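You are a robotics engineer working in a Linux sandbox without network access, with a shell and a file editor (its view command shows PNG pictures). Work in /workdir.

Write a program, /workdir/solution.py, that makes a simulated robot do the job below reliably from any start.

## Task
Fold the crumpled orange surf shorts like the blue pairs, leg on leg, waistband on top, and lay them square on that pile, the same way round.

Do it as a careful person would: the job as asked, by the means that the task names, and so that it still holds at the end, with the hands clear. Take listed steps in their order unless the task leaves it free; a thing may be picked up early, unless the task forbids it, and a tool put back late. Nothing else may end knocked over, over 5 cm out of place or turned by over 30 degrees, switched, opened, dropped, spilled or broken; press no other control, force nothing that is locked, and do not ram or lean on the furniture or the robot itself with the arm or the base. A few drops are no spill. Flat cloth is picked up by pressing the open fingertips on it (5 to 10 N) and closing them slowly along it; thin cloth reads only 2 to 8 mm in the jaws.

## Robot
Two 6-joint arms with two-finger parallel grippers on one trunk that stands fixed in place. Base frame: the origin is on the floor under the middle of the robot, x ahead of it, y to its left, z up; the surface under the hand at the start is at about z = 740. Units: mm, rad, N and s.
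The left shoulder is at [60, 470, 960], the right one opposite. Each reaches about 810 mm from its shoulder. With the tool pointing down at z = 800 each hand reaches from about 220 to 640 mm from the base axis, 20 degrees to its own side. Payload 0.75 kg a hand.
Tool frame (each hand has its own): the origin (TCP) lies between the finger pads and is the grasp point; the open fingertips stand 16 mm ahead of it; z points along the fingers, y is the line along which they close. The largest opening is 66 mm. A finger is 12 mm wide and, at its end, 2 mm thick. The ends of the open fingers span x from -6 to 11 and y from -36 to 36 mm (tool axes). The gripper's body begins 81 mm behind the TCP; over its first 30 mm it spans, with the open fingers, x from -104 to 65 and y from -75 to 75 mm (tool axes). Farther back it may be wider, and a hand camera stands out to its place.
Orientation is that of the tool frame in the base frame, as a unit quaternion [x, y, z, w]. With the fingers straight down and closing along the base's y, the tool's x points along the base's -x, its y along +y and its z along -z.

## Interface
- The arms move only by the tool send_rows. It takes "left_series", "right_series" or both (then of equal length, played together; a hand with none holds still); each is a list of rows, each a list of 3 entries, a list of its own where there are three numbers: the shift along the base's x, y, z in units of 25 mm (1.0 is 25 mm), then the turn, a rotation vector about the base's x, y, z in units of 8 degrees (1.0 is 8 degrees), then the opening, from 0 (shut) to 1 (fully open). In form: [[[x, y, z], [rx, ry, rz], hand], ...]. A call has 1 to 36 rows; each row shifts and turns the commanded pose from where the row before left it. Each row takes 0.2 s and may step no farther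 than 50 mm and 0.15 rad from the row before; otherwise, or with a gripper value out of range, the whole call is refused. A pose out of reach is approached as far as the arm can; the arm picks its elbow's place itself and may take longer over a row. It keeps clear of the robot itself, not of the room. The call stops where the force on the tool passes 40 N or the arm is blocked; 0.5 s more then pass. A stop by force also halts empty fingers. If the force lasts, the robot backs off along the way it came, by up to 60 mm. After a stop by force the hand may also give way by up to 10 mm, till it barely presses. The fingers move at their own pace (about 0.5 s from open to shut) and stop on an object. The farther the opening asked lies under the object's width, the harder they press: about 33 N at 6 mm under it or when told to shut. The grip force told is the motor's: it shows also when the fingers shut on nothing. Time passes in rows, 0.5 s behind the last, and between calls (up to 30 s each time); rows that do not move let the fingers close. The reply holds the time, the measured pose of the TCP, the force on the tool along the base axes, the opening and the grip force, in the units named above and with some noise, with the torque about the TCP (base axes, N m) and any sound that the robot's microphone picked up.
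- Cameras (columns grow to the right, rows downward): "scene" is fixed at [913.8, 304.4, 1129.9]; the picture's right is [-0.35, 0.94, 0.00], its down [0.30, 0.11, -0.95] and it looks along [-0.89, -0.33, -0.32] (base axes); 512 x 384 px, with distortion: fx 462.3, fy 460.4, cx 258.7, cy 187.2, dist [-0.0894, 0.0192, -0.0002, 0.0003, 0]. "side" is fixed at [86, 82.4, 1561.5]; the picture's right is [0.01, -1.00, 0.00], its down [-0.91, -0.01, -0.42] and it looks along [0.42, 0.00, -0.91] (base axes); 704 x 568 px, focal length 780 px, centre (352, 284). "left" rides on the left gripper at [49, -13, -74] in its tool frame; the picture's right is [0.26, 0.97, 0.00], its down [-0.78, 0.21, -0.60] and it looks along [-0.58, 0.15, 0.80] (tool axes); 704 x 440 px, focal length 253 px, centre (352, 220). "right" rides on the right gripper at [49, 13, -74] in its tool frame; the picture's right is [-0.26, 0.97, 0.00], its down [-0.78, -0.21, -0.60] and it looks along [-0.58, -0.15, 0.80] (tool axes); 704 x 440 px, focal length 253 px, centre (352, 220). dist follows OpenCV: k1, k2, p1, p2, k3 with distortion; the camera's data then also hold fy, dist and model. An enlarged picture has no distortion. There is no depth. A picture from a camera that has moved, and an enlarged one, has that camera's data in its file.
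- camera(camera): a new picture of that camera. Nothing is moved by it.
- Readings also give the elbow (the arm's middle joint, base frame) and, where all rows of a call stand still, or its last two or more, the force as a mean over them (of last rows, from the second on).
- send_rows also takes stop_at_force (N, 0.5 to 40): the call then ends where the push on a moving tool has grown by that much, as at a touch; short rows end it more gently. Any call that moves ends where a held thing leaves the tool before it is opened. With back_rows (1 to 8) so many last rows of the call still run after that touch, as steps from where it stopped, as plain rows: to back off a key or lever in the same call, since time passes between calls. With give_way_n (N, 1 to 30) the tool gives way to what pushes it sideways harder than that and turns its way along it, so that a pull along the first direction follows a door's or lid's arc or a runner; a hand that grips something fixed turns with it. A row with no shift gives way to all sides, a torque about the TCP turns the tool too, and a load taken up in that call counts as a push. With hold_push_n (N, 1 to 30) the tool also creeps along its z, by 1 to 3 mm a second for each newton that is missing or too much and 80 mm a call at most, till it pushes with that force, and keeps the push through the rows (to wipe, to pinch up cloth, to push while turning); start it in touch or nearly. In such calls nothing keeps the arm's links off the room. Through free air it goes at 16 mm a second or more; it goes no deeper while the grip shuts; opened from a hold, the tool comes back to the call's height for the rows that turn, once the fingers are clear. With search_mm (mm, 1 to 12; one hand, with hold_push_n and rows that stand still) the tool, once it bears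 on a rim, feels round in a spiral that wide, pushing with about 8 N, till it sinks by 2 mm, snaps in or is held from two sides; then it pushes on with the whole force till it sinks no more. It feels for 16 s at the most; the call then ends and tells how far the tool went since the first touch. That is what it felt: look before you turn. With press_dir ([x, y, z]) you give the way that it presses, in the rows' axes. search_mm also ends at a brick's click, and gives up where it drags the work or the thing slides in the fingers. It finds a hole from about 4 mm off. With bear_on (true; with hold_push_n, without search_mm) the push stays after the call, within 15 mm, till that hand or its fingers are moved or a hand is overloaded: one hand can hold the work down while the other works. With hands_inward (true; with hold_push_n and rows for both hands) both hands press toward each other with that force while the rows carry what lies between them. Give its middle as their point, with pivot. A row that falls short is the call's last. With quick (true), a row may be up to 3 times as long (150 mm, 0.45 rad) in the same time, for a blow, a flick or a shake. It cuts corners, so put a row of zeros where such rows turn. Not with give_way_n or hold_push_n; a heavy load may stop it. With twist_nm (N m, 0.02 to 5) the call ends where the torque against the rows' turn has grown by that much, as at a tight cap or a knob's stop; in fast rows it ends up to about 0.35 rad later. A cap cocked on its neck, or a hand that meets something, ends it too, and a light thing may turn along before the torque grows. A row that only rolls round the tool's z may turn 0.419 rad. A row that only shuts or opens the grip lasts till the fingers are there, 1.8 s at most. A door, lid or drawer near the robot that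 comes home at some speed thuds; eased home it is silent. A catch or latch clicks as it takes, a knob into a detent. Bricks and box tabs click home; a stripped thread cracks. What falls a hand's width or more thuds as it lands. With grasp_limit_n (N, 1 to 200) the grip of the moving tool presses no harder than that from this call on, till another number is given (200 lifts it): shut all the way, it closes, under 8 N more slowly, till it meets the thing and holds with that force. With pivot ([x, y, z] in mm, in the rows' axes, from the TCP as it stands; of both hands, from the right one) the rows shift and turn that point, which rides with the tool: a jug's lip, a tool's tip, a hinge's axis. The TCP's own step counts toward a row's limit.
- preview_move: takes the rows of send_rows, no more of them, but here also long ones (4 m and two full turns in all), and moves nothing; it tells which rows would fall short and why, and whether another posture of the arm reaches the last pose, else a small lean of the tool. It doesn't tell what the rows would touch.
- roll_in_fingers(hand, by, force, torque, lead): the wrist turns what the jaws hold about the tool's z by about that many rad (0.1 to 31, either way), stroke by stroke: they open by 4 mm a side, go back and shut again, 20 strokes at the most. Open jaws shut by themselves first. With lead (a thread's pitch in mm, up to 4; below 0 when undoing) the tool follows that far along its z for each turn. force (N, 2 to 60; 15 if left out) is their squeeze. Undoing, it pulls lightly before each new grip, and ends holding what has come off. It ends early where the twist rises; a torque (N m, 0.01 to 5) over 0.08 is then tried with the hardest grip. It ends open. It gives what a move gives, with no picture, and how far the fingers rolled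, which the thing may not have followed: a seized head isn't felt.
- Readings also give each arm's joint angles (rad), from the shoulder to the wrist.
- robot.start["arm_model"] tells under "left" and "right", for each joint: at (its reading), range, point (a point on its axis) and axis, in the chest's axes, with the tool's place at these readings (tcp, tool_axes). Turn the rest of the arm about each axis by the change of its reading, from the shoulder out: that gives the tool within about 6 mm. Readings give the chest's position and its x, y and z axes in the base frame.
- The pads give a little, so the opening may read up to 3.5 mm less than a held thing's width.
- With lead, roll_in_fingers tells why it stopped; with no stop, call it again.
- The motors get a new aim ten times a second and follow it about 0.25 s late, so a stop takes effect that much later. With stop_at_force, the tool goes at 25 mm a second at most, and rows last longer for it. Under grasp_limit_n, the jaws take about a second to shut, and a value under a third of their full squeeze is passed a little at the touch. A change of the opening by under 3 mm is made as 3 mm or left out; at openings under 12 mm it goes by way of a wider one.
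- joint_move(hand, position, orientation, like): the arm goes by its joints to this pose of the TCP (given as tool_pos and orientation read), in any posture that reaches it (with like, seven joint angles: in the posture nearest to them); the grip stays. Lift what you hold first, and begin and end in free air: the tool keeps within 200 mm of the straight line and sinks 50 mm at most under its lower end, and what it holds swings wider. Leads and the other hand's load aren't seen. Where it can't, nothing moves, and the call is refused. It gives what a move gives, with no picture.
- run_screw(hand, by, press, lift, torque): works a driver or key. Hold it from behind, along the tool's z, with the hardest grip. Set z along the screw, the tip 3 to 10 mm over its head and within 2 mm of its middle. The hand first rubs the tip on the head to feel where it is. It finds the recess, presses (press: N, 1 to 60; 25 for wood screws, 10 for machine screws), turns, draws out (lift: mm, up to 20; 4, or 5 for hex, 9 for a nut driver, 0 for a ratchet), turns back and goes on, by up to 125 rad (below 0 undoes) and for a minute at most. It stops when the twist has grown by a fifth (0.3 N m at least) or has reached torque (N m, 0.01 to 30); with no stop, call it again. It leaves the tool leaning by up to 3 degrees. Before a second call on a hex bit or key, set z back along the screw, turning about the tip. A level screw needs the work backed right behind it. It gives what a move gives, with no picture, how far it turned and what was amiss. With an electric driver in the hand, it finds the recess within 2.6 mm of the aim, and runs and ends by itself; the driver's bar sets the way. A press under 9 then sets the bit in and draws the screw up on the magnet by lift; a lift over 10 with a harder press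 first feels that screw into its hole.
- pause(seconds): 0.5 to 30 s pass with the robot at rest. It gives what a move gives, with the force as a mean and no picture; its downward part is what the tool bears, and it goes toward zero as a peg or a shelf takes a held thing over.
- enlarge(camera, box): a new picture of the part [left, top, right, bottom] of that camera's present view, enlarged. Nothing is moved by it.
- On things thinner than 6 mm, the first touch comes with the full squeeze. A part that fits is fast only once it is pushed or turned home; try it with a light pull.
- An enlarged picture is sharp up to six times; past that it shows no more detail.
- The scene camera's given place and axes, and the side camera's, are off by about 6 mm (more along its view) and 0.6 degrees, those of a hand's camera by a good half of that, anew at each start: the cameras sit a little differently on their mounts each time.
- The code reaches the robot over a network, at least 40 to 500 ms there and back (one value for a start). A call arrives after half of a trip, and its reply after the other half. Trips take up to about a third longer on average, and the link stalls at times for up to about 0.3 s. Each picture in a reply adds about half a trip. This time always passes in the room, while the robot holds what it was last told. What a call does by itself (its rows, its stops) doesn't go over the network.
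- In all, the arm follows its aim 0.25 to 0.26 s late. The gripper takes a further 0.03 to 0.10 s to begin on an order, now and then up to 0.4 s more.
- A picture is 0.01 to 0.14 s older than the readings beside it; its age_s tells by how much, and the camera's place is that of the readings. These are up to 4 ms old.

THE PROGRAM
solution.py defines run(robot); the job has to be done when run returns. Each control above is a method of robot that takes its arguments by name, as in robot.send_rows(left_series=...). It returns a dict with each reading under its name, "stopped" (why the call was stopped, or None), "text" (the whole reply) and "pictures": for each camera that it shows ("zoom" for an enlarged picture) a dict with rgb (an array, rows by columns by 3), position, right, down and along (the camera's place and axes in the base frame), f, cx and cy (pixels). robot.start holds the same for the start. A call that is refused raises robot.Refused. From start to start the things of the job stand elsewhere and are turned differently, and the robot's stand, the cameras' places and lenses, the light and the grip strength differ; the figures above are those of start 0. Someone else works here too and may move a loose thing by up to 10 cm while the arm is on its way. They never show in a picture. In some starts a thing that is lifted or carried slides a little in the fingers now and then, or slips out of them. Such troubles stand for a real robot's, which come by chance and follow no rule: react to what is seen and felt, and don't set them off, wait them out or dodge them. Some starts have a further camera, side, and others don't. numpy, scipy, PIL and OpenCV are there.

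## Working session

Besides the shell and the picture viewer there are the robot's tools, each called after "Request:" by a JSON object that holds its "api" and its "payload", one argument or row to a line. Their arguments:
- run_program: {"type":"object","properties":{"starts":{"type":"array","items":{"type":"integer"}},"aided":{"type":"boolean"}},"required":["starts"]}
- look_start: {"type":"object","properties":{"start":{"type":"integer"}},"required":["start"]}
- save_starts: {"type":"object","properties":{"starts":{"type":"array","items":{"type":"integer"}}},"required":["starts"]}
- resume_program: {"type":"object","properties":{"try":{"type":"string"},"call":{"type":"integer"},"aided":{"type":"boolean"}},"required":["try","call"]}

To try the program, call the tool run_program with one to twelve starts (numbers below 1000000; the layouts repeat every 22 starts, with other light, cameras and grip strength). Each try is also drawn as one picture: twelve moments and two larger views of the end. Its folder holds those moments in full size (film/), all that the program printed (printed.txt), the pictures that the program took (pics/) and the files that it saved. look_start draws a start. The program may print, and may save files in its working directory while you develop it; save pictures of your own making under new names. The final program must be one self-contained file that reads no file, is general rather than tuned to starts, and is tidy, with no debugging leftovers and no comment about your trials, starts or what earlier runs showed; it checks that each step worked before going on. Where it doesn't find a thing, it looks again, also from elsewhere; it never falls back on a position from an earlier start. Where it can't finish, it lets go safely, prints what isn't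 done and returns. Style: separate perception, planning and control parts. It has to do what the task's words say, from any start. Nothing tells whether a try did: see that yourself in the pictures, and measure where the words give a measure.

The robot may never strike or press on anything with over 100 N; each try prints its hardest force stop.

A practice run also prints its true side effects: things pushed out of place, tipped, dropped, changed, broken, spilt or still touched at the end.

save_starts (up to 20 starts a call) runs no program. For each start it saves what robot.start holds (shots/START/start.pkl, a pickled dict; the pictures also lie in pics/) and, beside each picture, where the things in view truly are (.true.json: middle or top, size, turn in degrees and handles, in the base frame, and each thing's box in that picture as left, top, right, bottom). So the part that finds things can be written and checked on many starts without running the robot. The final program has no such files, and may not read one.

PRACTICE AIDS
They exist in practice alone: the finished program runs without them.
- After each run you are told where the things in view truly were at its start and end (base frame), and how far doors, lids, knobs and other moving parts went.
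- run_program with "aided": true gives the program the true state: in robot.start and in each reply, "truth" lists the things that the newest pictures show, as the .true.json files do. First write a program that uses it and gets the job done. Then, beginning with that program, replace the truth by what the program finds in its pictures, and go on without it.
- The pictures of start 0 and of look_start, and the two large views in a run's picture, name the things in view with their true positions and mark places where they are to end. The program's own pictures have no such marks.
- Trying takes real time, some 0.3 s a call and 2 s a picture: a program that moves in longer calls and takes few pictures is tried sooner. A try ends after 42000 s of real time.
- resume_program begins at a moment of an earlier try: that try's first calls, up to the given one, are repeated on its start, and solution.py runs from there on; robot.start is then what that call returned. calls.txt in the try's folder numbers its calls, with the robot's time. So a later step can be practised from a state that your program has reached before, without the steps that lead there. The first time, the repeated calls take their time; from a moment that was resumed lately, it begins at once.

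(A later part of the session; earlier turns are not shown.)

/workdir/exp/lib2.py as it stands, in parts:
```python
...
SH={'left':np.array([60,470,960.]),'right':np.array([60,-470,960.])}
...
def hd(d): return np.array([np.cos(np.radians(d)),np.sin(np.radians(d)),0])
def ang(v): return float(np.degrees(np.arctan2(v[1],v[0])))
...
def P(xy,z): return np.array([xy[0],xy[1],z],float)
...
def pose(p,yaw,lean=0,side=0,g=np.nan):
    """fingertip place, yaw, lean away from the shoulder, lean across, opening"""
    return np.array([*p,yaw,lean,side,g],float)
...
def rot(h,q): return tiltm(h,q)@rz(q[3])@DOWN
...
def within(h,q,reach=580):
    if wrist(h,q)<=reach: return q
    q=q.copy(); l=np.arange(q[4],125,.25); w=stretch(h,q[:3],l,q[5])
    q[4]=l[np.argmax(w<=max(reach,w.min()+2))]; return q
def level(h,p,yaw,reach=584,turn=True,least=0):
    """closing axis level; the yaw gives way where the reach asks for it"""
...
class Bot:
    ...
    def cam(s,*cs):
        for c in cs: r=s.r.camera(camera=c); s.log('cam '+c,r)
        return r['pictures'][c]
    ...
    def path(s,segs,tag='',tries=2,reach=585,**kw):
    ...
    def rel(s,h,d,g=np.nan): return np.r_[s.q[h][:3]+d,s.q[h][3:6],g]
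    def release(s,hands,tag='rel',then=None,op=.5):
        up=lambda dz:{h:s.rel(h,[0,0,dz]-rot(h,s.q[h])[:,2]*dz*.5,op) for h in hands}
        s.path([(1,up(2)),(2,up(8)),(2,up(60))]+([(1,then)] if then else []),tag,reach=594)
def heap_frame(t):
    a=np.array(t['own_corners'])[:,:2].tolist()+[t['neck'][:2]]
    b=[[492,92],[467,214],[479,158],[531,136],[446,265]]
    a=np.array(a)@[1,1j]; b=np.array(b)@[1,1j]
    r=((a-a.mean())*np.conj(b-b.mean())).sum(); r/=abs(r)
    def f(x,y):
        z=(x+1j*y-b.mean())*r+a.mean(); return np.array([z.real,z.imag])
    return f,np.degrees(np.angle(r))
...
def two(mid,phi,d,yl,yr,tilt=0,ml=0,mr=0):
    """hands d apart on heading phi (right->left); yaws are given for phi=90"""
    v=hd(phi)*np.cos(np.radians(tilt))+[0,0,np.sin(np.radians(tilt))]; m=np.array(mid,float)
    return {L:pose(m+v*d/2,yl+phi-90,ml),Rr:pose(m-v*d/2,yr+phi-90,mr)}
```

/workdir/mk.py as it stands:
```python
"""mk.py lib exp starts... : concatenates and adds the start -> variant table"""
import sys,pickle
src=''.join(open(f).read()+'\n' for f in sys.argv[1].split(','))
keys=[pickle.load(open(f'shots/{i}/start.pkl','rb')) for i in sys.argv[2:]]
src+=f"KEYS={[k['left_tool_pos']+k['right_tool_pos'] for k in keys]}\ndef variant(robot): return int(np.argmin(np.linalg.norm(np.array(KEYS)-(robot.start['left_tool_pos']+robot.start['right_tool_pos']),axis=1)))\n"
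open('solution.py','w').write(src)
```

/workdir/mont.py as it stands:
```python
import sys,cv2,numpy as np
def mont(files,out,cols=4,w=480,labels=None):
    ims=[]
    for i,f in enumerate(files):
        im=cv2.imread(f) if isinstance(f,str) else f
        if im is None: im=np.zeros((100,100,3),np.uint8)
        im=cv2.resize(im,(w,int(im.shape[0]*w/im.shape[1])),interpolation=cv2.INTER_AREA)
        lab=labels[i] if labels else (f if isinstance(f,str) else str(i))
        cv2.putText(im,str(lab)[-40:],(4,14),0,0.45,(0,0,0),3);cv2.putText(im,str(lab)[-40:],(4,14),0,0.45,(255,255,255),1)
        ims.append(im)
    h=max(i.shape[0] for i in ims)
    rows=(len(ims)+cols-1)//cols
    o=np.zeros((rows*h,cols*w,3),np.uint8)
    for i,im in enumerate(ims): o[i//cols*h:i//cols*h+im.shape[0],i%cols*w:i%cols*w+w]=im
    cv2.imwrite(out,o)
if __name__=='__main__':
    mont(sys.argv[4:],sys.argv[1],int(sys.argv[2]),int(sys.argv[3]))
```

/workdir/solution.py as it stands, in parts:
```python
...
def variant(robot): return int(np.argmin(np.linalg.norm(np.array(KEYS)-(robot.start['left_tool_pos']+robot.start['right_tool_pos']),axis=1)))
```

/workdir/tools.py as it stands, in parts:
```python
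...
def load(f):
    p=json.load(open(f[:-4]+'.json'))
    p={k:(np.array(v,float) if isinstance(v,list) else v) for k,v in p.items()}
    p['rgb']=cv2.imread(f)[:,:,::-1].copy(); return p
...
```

View /workdir/tmp/a1.png

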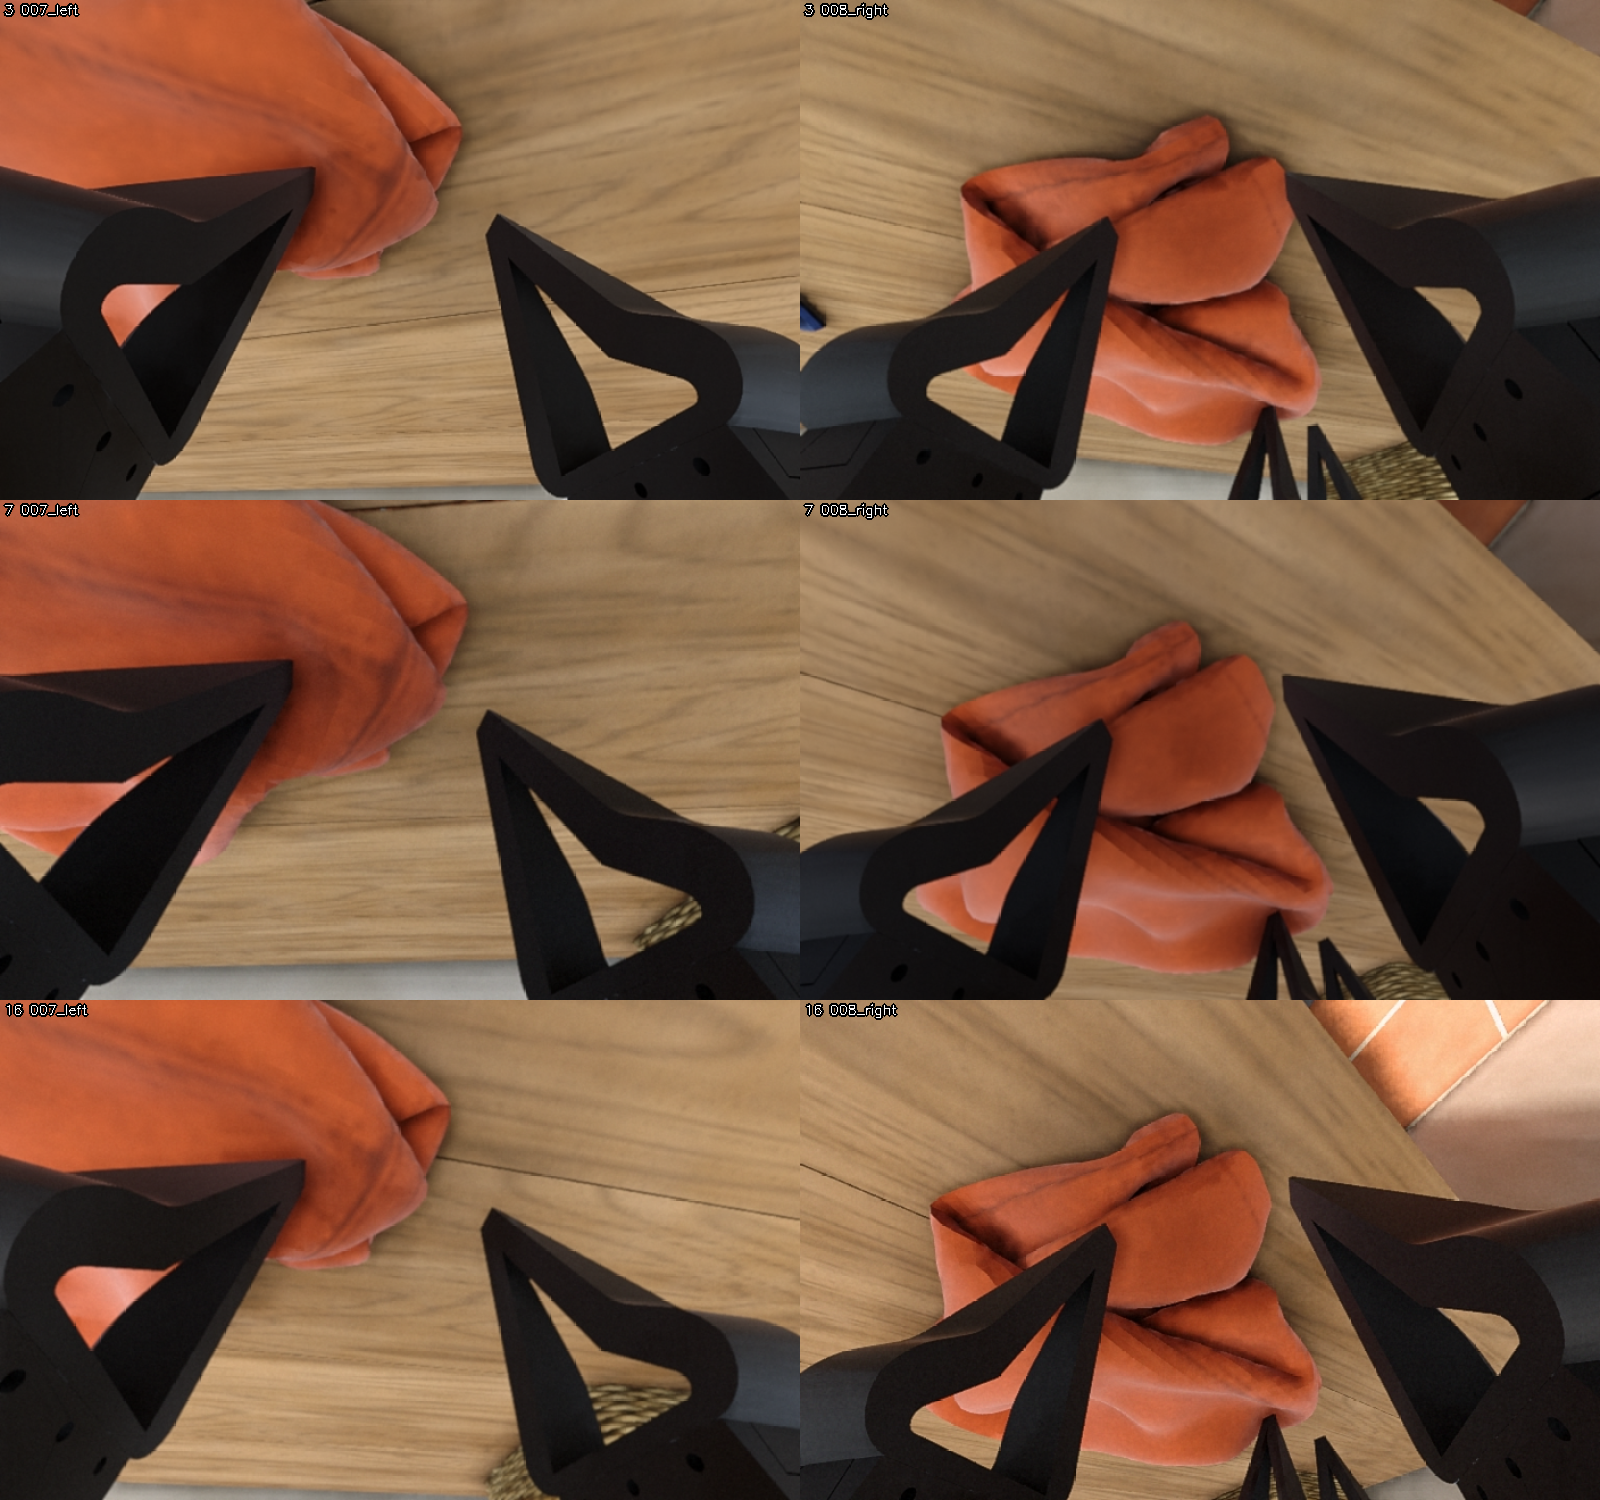

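View /workdir/tmp/a2.png

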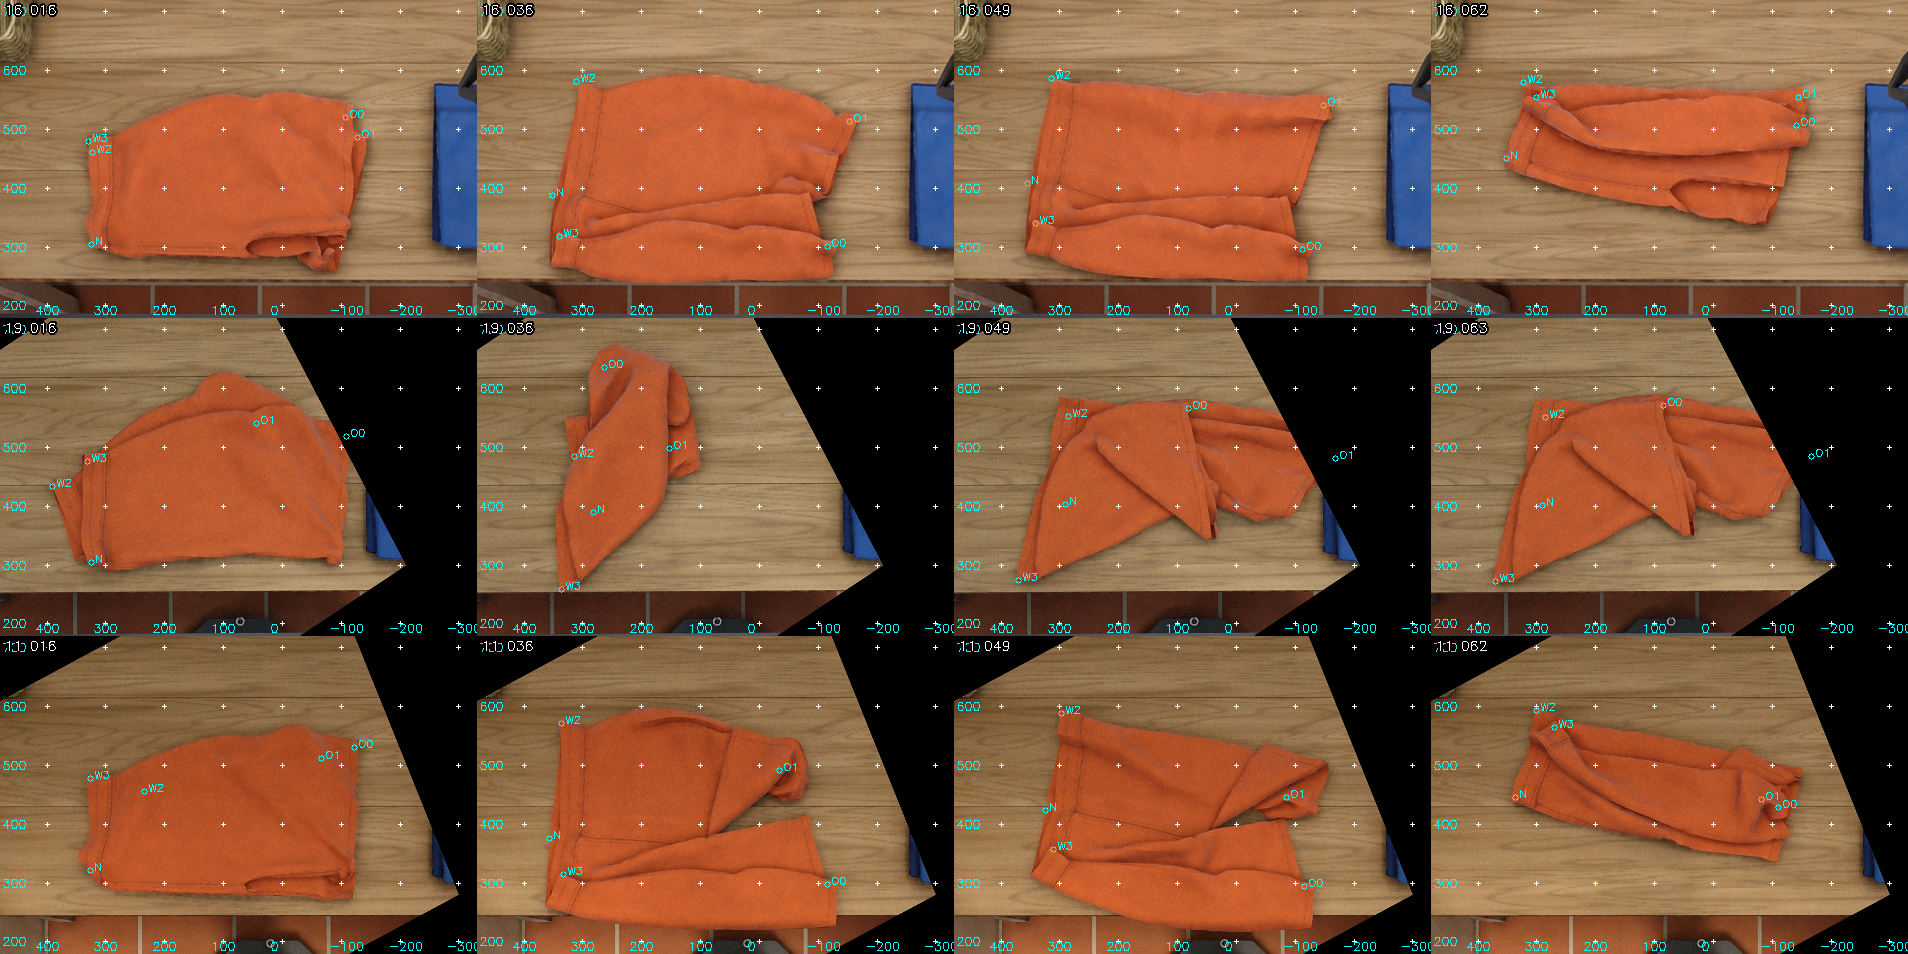

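```bash
cd /workdir && ls runs/009_start7/film runs/008_start7/pics | head -80; python - <<'E'
from tools import *
ims=[];labs=[]
for s in (3,12,16,7,17,15,13,14):
    F=sorted(glob.glob(f'runs/009_start{s}/film/*'))
    for f in F[1:3]:
        ims.append(cv2.imread(f)); labs.append(f'{s} {f.split("/")[-1]}')
print(ims[0].shape)
mont(ims,'tmp/a1.png',4,475,labs)
E
```

```text
runs/008_start7/pics:
000_left.json
000_left.png
000_right.json
000_right.png
000_scene.json
000_scene.png
000_side.json
000_side.png
002_left.json
002_left.png
003_right.json
003_right.png
007_scene.json
007_scene.png
011_side.json
011_side.png
012_scene.json
012_scene.png
013_left.json
013_left.png
014_right.json
014_right.png
017_left.json
017_left.png
018_right.json
018_right.png
025_scene.json
025_scene.png
026_side.json
026_side.png
030_side.json
030_side.png
031_scene.json
031_scene.png
032_right.json
032_right.png

runs/009_start7/film:
00_0s.png
01_15s.png
02_22s.png
03_32s.png
04_39s.png
05_55s.png
06_62s.png
07_72s.png
08_78s.png
09_88s.png
10_95s.png
11_98s.png
(400, 640, 3)
```

View /workdir/tmp/a1.png

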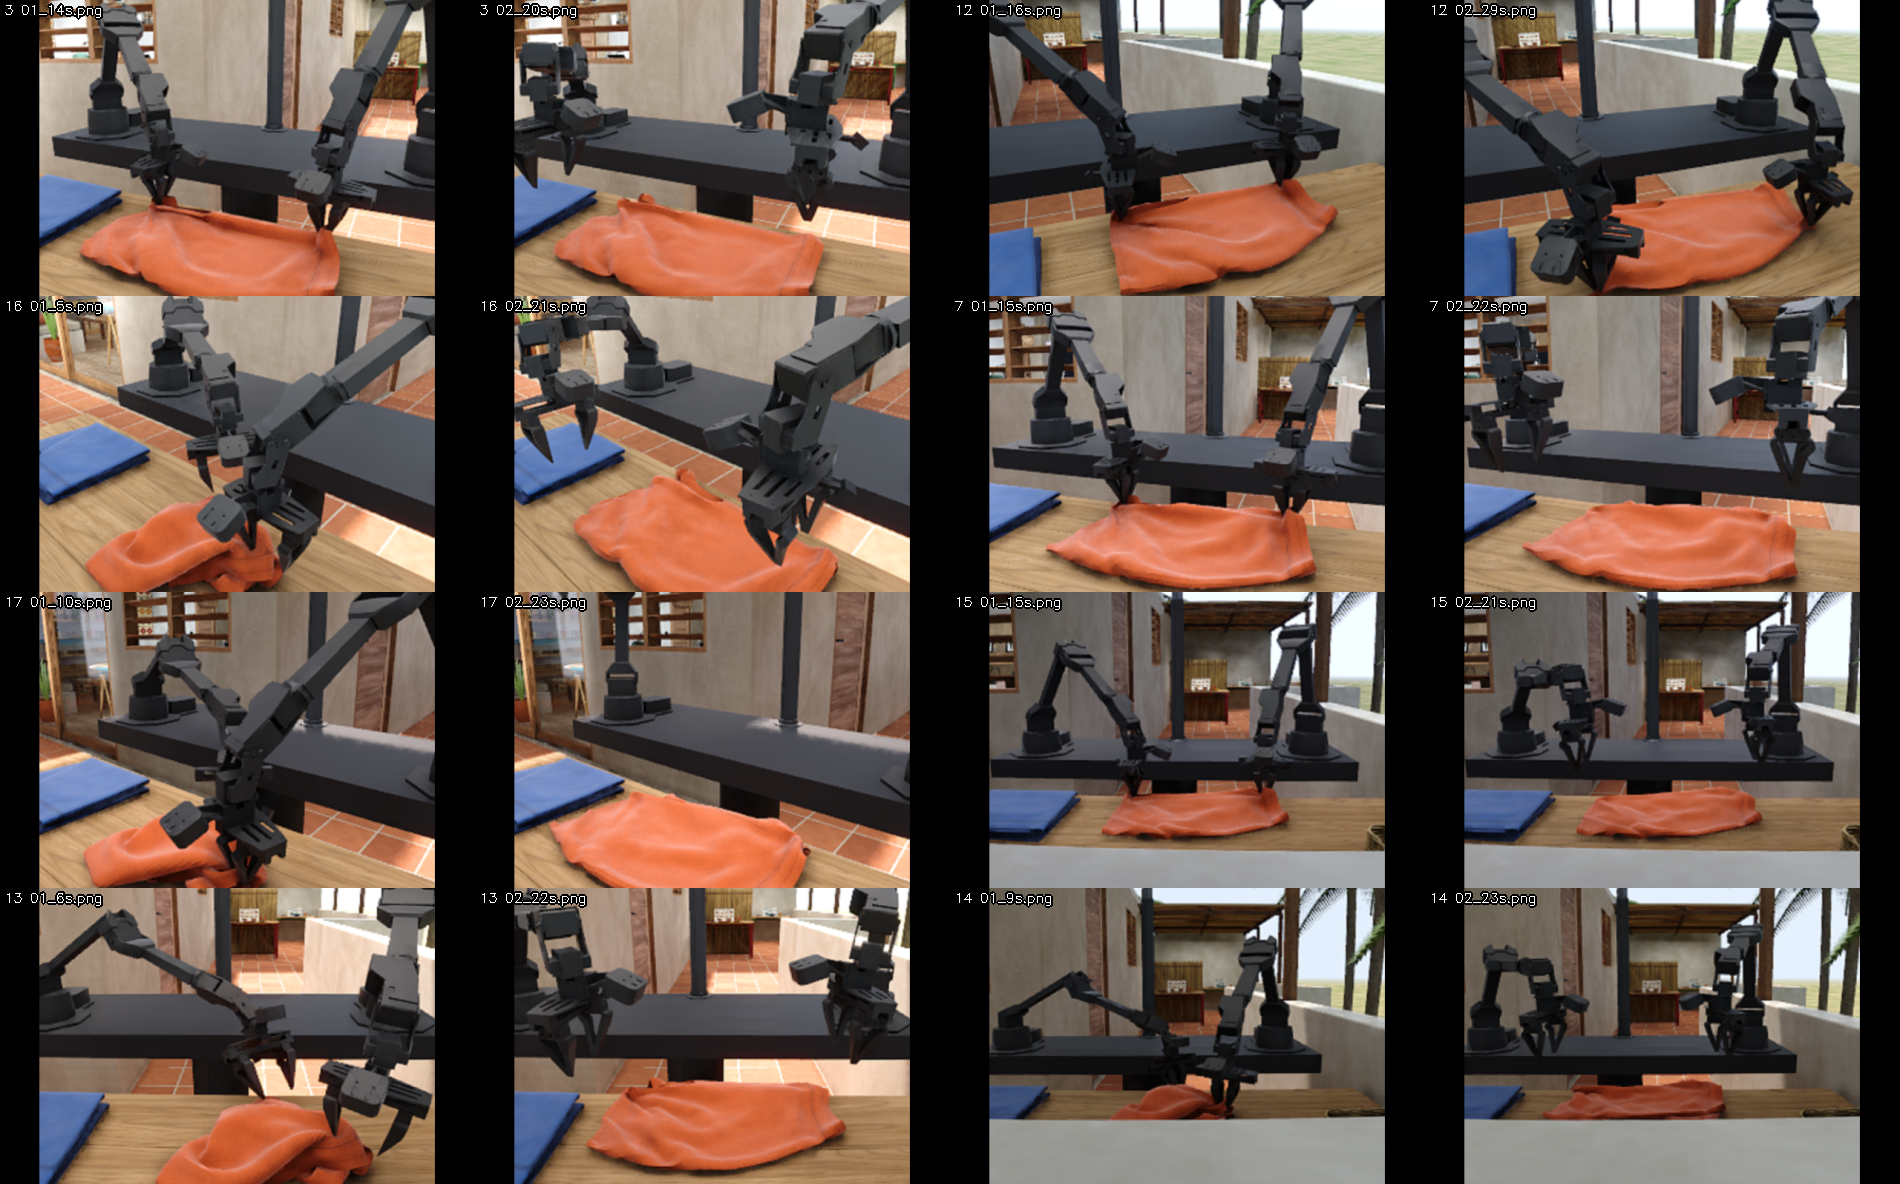

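```bash
cd /workdir && cat > tmp/lay.py <<'E'
import json,sys
sys.path.insert(0,'exp')
from lib2 import *
import pickle
for s in range(22):
    T=[];
    for c in ('side','scene','left','right'):
        try: T+=json.load(open(f'shots/{s}/pics/000_{c}.true.json'))['things']
        except: pass
    t=[x for x in T if x['name'].startswith('orange')][0]; f,a=heap_frame(t); bl=[x for x in T if 'blue' in x['name'] and x['centre'][2]>758]
    l=f(305,90); n=f(440,248); d=pickle.load(open(f'shots/{s}/start.pkl','rb'))
    print(s,'a%.0f'%a,'lobe',l.round(),'dR %.0f'%np.hypot(*(l-SH[Rr][:2])),'bear %.0f'%ang(P(l,0)-SH[Rr]),'neck',n.round(),'dL %.0f'%np.hypot(*(n-SH[L][:2])),bl[0]['centre'] if bl else None,list(d['pictures']),d['chest position'])
E
python tmp/lay.py
```

```text
0 a0 lobe [305.  90.] dR 611 bear 66 neck [440. 248.] dL 440 [436.0, -410.0, 764.0] ['scene', 'right', 'left', 'side'] [0.2, 0.1, 960.0]
1 a-18 lobe [329.  86.] dR 618 bear 64 neck [505. 196.] dL 523 None ['scene', 'right', 'left', 'side'] [-0.2, -0.1, 960.0]
2 a-26 lobe [326. 148.] dR 673 bear 67 neck [516. 231.] dL 515 [436.0, -410.0, 764.0] ['scene', 'right', 'left', 'side'] [0.1, 0.2, 959.9]
3 a-16 lobe [332.  73.] dR 608 bear 63 neck [506. 188.] dL 528 [436.0, -360.0, 764.0] ['scene', 'right', 'left', 'side'] [0.0, -0.1, 959.9]
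4 a-28 lobe [376.  96.] dR 648 bear 61 neck [569. 173.] dL 589 [436.0, -410.0, 764.0] ['scene', 'right', 'left', 'side'] [-0.0, -0.1, 960.1]
5 a-6 lobe [340. -12.] dR 537 bear 59 neck [491. 131.] dL 549 [436.0, -410.0, 764.0] ['scene', 'right', 'left', 'side'] [-0.1, -0.1, 960.2]
6 a0 lobe [309.   6.] dR 537 bear 62 neck [444. 164.] dL 491 None ['scene', 'right', 'left', 'side'] [0.2, -0.2, 960.2]
7 a-2 lobe [349. -10.] dR 543 bear 58 neck [489. 143.] dL 540 [436.0, -410.0, 764.0] ['scene', 'right', 'left', 'side'] [0.1, 0.0, 960.1]
8 a-14 lobe [309.  96.] dR 619 bear 66 neck [479. 216.] dL 490 [436.0, -410.0, 764.0] ['scene', 'right', 'left', 'side'] [0.1, 0.1, 960.0]
9 a6 lobe [344. 112.] dR 648 bear 64 neck [461. 284.] dL 442 [436.0, -310.0, 764.0] ['scene', 'right', 'left', 'side'] [0.1, -0.0, 960.1]
10 a-13 lobe [322.  23.] dR 558 bear 62 neck [488. 147.] dL 536 None ['scene', 'right', 'left', 'side'] [-0.1, 0.1, 960.1]
11 a-18 lobe [327.  76.] dR 608 bear 64 neck [505. 183.] dL 529 [436.0, -410.0, 764.0] ['scene', 'right', 'left', 'side'] [0.1, -0.1, 960.1]
12 a-9 lobe [349.  -6.] dR 547 bear 58 neck [508. 128.] dL 564 [436.0, -410.0, 764.0] ['scene', 'right', 'left', 'side'] [-0.1, 0.2, 960.1]
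13 a-23 lobe [358. 160.] dR 697 bear 65 neck [545. 251.] dL 532 [486.0, -360.0, 764.0] ['scene', 'right', 'left', 'side'] [-0.2, 0.0, 959.9]
14 a-18 lobe [307. 145.] dR 663 bear 68 neck [484. 254.] dL 476 None ['scene', 'right', 'left', 'side'] [-0.0, -0.1, 960.0]
15 a-5 lobe [325.  51.] dR 585 bear 63 neck [473. 197.] dL 496 [436.0, -410.0, 764.0] ['scene', 'right', 'left', 'side'] [0.1, 0.1, 960.0]
16 a7 lobe [322.  45.] dR 578 bear 63 neck [437. 218.] dL 454 [436.0, -410.0, 764.0] ['scene', 'right', 'left', 'side'] [0.0, 0.1, 959.8]
17 a-7 lobe [296. 111.] dR 627 bear 68 neck [449. 252.] dL 446 [436.0, -310.0, 764.0] ['scene', 'right', 'left', 'side'] [-0.1, -0.2, 959.9]
18 a-12 lobe [335.  20.] dR 562 bear 61 neck [500. 146.] dL 546 [436.0, -410.0, 764.0] ['scene', 'right', 'left', 'side'] [0.0, -0.0, 960.0]
19 a4 lobe [317. 157.] dR 678 bear 68 neck [440. 324.] dL 407 [436.0, -310.0, 764.0] ['scene', 'right', 'left', 'side'] [0.2, 0.0, 959.8]
20 a-19 lobe [310. 221.] dR 735 bear 70 neck [489. 327.] dL 452 [436.0, -310.0, 764.0] ['scene', 'right', 'left', 'side'] [-0.0, 0.1, 959.8]
21 a-24 lobe [343. 107.] dR 642 bear 64 neck [530. 197.] dL 543 [436.0, -360.0, 764.0] ['scene', 'right', 'left', 'side'] [-0.1, -0.1, 960.1]
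```

```bash
cd /workdir && cat > exp/e6.py <<'E'
def grab(b,G,hover=70,cam=False,n=4,tag='shut'):
    """G: hand -> dict(q=pose at the closed pinch's start, op, shift (xy travel while closing))"""
    def at(dz,s=0):
        o={}
        for h,g in G.items():
            q=g['q'].copy(); op=g.get('op',1)*(1-s); q[6]=op
            q[2]+=dz+abs(rot(h,q)[2,1])*33*op; q[:2]+=np.array(g.get('shift',[0,0]))[:2]*s; o[h]=q
        return o
    if max(np.linalg.norm(b.q[h][:3]-G[h]['q'][:3]) for h in G)>170:
        b.path([(1,{h:np.r_[q[:2],900,q[3:6],1] for h,q in at(0).items()})],'go',quick=True,reach=596)
    a=[(2,at(hover))]
    if cam: b.path(a,'hover',reach=596); b.cam(*G); a=[]
    b.path(a+[(3,at(12)),(2,at(0))]+[(1,at(2*(i%2==0),(i+1)/n)) for i in range(n)]+[(1,at(2*(n%2==0),1)),(1,at(6,1))],tag,reach=599)
    print(tag,b.last['time'],[b.last[h+'_opening'] for h in G],end='; ')
def up(b,dz=110): return (4,{h:b.rel(h,[0,0,dz]) for h in SH})
NECK=[(440,258,732,-12),(440,248,752,-12),(424,250,740,-20),(440,240,756,-102),(432,260,745,-5),(448,252,760,-12)]
LOBE=[(306,94,45),(308,88,15),None,(318,84,70)]
def run(robot):
    b=Bot(robot); f,a=heap_frame(b.tr); k=variant(robot); n=NECK[k%6]; l=LOBE[k%4]; print('variant',k,n,l,end='; ')
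    G={L:dict(q=level(L,P(f(*n[:2]),n[2]),a+n[3],590))}
    if l: G[Rr]=dict(q=level(Rr,P(f(*l[:2]),732),a+l[2],590))
    else: G[Rr]=dict(q=within(Rr,pose(P(f(300,84),733),a-35,12),585),shift=hd(a+55)*20)
    print('yaw',G[Rr]['q'][3]-a,end='; ')
    grab(b,G,cam=True); yl=-10 if n[3]>-50 else -90; yr=85 if l else 0
    t=lambda x,z,y=100:two([x,y,z],90,395,yl,yr)
    b.path([up(b),(1,t(580,1160)),(3,t(690,1100)),(2,{})],'up'); b.cam('side','scene'); print([b.last[h+'_opening'] for h in SH],end='; ')
    b.path([(3,t(655,990)),(7,t(415,815)),(4,t(345,756))],'lay'); b.release([L,Rr],op=.6,then={L:pose([330,480,930],0),Rr:pose([330,-300,930],30)}); b.cam('side')
    c=np.array(b.tr['own_corners']); print('dO %.0f dW %.0f'%(np.linalg.norm(c[0]-c[1]),np.linalg.norm(c[2]-c[3])),b.last['time'])
E
python mk.py exp/lib2.py,exp/e6.py 0 17 14 3 7 12 21 15 13 16 19 11 && cat dry.py dry2.py
```

```text
"""dry run of solution.py against a kinematic stub: checks reach and row limits"""
import sys,pickle,json,numpy as np,os,importlib.util
from scipy.spatial.transform import Rotation as Rot
class Stub:
    class Refused(Exception): pass
    def __init__(s,i):
        s.start=pickle.load(open(f'/workdir/shots/{i}/start.pkl','rb')); s.start['truth']=[t for c in ('side','scene','right') for t in json.load(open(f'/workdir/shots/{i}/pics/000_{c}.true.json'))['things']]; s.s=dict(s.start); s.s.pop('arm_model')
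    def send_rows(s,**k):
        s.s=dict(s.s); n=0
        for h in('left','right'):
            for r in k.get(h+'_series',[]):
                m=3 if k.get('quick') else 1
                assert np.linalg.norm(r[0])*25<=50*m and np.radians(np.linalg.norm(r[1])*8)<=.15*m and 0<=r[2]<=1
                s.s[h+'_tool_pos']=(np.array(s.s[h+'_tool_pos'])+np.array(r[0])*25).tolist()
                s.s[h+'_orientation']=(Rot.from_rotvec(np.radians(r[1])*8)*Rot.from_quat(s.s[h+'_orientation'])).as_quat().tolist()
                s.s[h+'_opening']=max(5,r[2]*66)
                if s.s[h+'_tool_pos'][2]<735: print('  LOW',h,s.s[h+'_tool_pos'])
            n=max(n,len(k.get(h+'_series',[])))
        s.s['time']=round(s.s['time']+n*.2+.7,1); return s.s
    def camera(s,camera): s.s['time']+=.3; return s.s
    def enlarge(s,camera,box): return dict(s.s,pictures={'zoom':s.s['pictures'][camera]})
sp=importlib.util.spec_from_file_location('sol','/workdir/solution.py'); m=importlib.util.module_from_spec(sp); sp.loader.exec_module(m)
os.chdir('/workdir/tmp')
for i in sys.argv[1:]:
    print('== start',i); m.run(Stub(int(i)))
src=open('dry.py').read()
src=src.replace("for i in sys.argv[1:]:","""
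import glob
from tools import load
_T2=m.T2; n=[0]
pics=sorted(glob.glob('/workdir/runs/008_start0/pics/*side.png'))
_out=m.outline
def poly(P):
    P=np.array(P+P[:1],float); s=np.r_[0,np.cumsum(np.linalg.norm(np.diff(P,axis=0),axis=1))]; t=np.arange(0,s[-1],2.)
    return np.stack([np.interp(t,s,P[:,0]),np.interp(t,s,P[:,1])],1)
def wrapf(name,state):
    f=getattr(m,name)
    def g(b,*a):
        b.out,T=state; m.T2=lambda b:[np.array(list(p)+[741.]) for p in T]; return f(b,*a)
    setattr(m,name,g)
print(m.corner(_out(load(pics[1])),np.array([460,335.]),45),m.corner(_out(load(pics[1])),np.array([525,-118.]),-45))
wrapf('seam',(poly([[300,330],[300,-120],[530,-120],[550,100],[475,340]]),[[520,-110],[560,100],[400,300],[462,330],[305,330]]))
wrapf('four',(poly([[270,340],[270,-130],[400,0],[480,-180],[640,-70],[560,340]]),[[280,-120],[620,-60],[550,330],[280,330],[400,330]]))
q=lambda u,v:(m.N0-m.E*u+m.V*v)[:2].tolist()
wrapf('frame',(poly([q(0,0),q(255,0),q(470,87),q(470,297),q(265,262),q(0,172)]),[q(460,290),q(460,290),q(10,160),q(10,160),q(10,10)]))
m.outline=lambda p:poly([[330,-130],[600,-60],[600,120],[330,120]])
for i in sys.argv[1:]:""")
exec(src)
```

```bash
cd /workdir && python dry.py 0 17 14 3 7 12 21 15 13 16 19 11
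```

```text
== start 0
variant 0 (440, 258, 732, -12) (306, 94, 45); yaw 45.0; shut 6.1 [5, 5]; [5, 5]; dO 125 dW 58 18.1
== start 17
variant 1 (440, 248, 752, -12) (308, 88, 15); yaw 15.0; shut 6.1 [5, 5]; [5, 5]; dO 124 dW 58 18.3
== start 14
variant 2 (424, 250, 740, -20) None; yaw -35.0;   PLAN shut right reach 599 q4 -0.0 0.0 q5 52.0 58.0 q6 -121.0 -120.0
shut 6.1 [5, 5]; [5, 5]; dO 125 dW 57 17.7
== start 3
variant 3 (440, 240, 756, -102) (318, 84, 70); yaw 70.0; shut 7.1 [5, 5]; [5, 5]; dO 124 dW 57 19.7
== start 7
variant 4 (432, 260, 745, -5) (306, 94, 45); yaw 45.0; shut 6.1 [5, 5]; [5, 5]; dO 124 dW 57 17.900000000000002
== start 12
variant 5 (448, 252, 760, -12) (308, 88, 15); yaw 15.0; shut 6.1 [5, 5]; [5, 5]; dO 124 dW 58 18.5
== start 21
variant 6 (440, 258, 732, -12) None; yaw -35.0;   PLAN shut right reach 599 q4 -0.0 0.0 q5 59.0 65.0 q6 -123.0 -122.0
shut 6.3 [5, 5]; [5, 5]; dO 124 dW 58 17.900000000000002
== start 15
variant 7 (440, 248, 752, -12) (318, 84, 70); yaw 70.0; shut 6.3 [5, 5]; [5, 5]; dO 124 dW 58 18.1
== start 13
variant 8 (424, 250, 740, -20) (306, 94, 45); yaw 60.59987286012593; shut 6.3 [5, 5]; [5, 5]; dO 125 dW 58 18.3
== start 16
variant 9 (440, 240, 756, -102) (308, 88, 15); yaw 15.0; shut 6.7 [5, 5]; [5, 5]; dO 123 dW 58 19.7
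== start 19
variant 10 (432, 260, 745, -5) None; yaw -35.0;   PLAN shut right reach 599 q4 -0.0 0.0 q5 47.0 53.0 q6 -99.0 -98.0
shut 5.9 [5, 5]; [5, 5]; dO 125 dW 57 17.7
== start 11
variant 11 (448, 252, 760, -12) (318, 84, 70); yaw 70.0; shut 6.3 [5, 5]; [5, 5]; dO 125 dW 57 18.1
```

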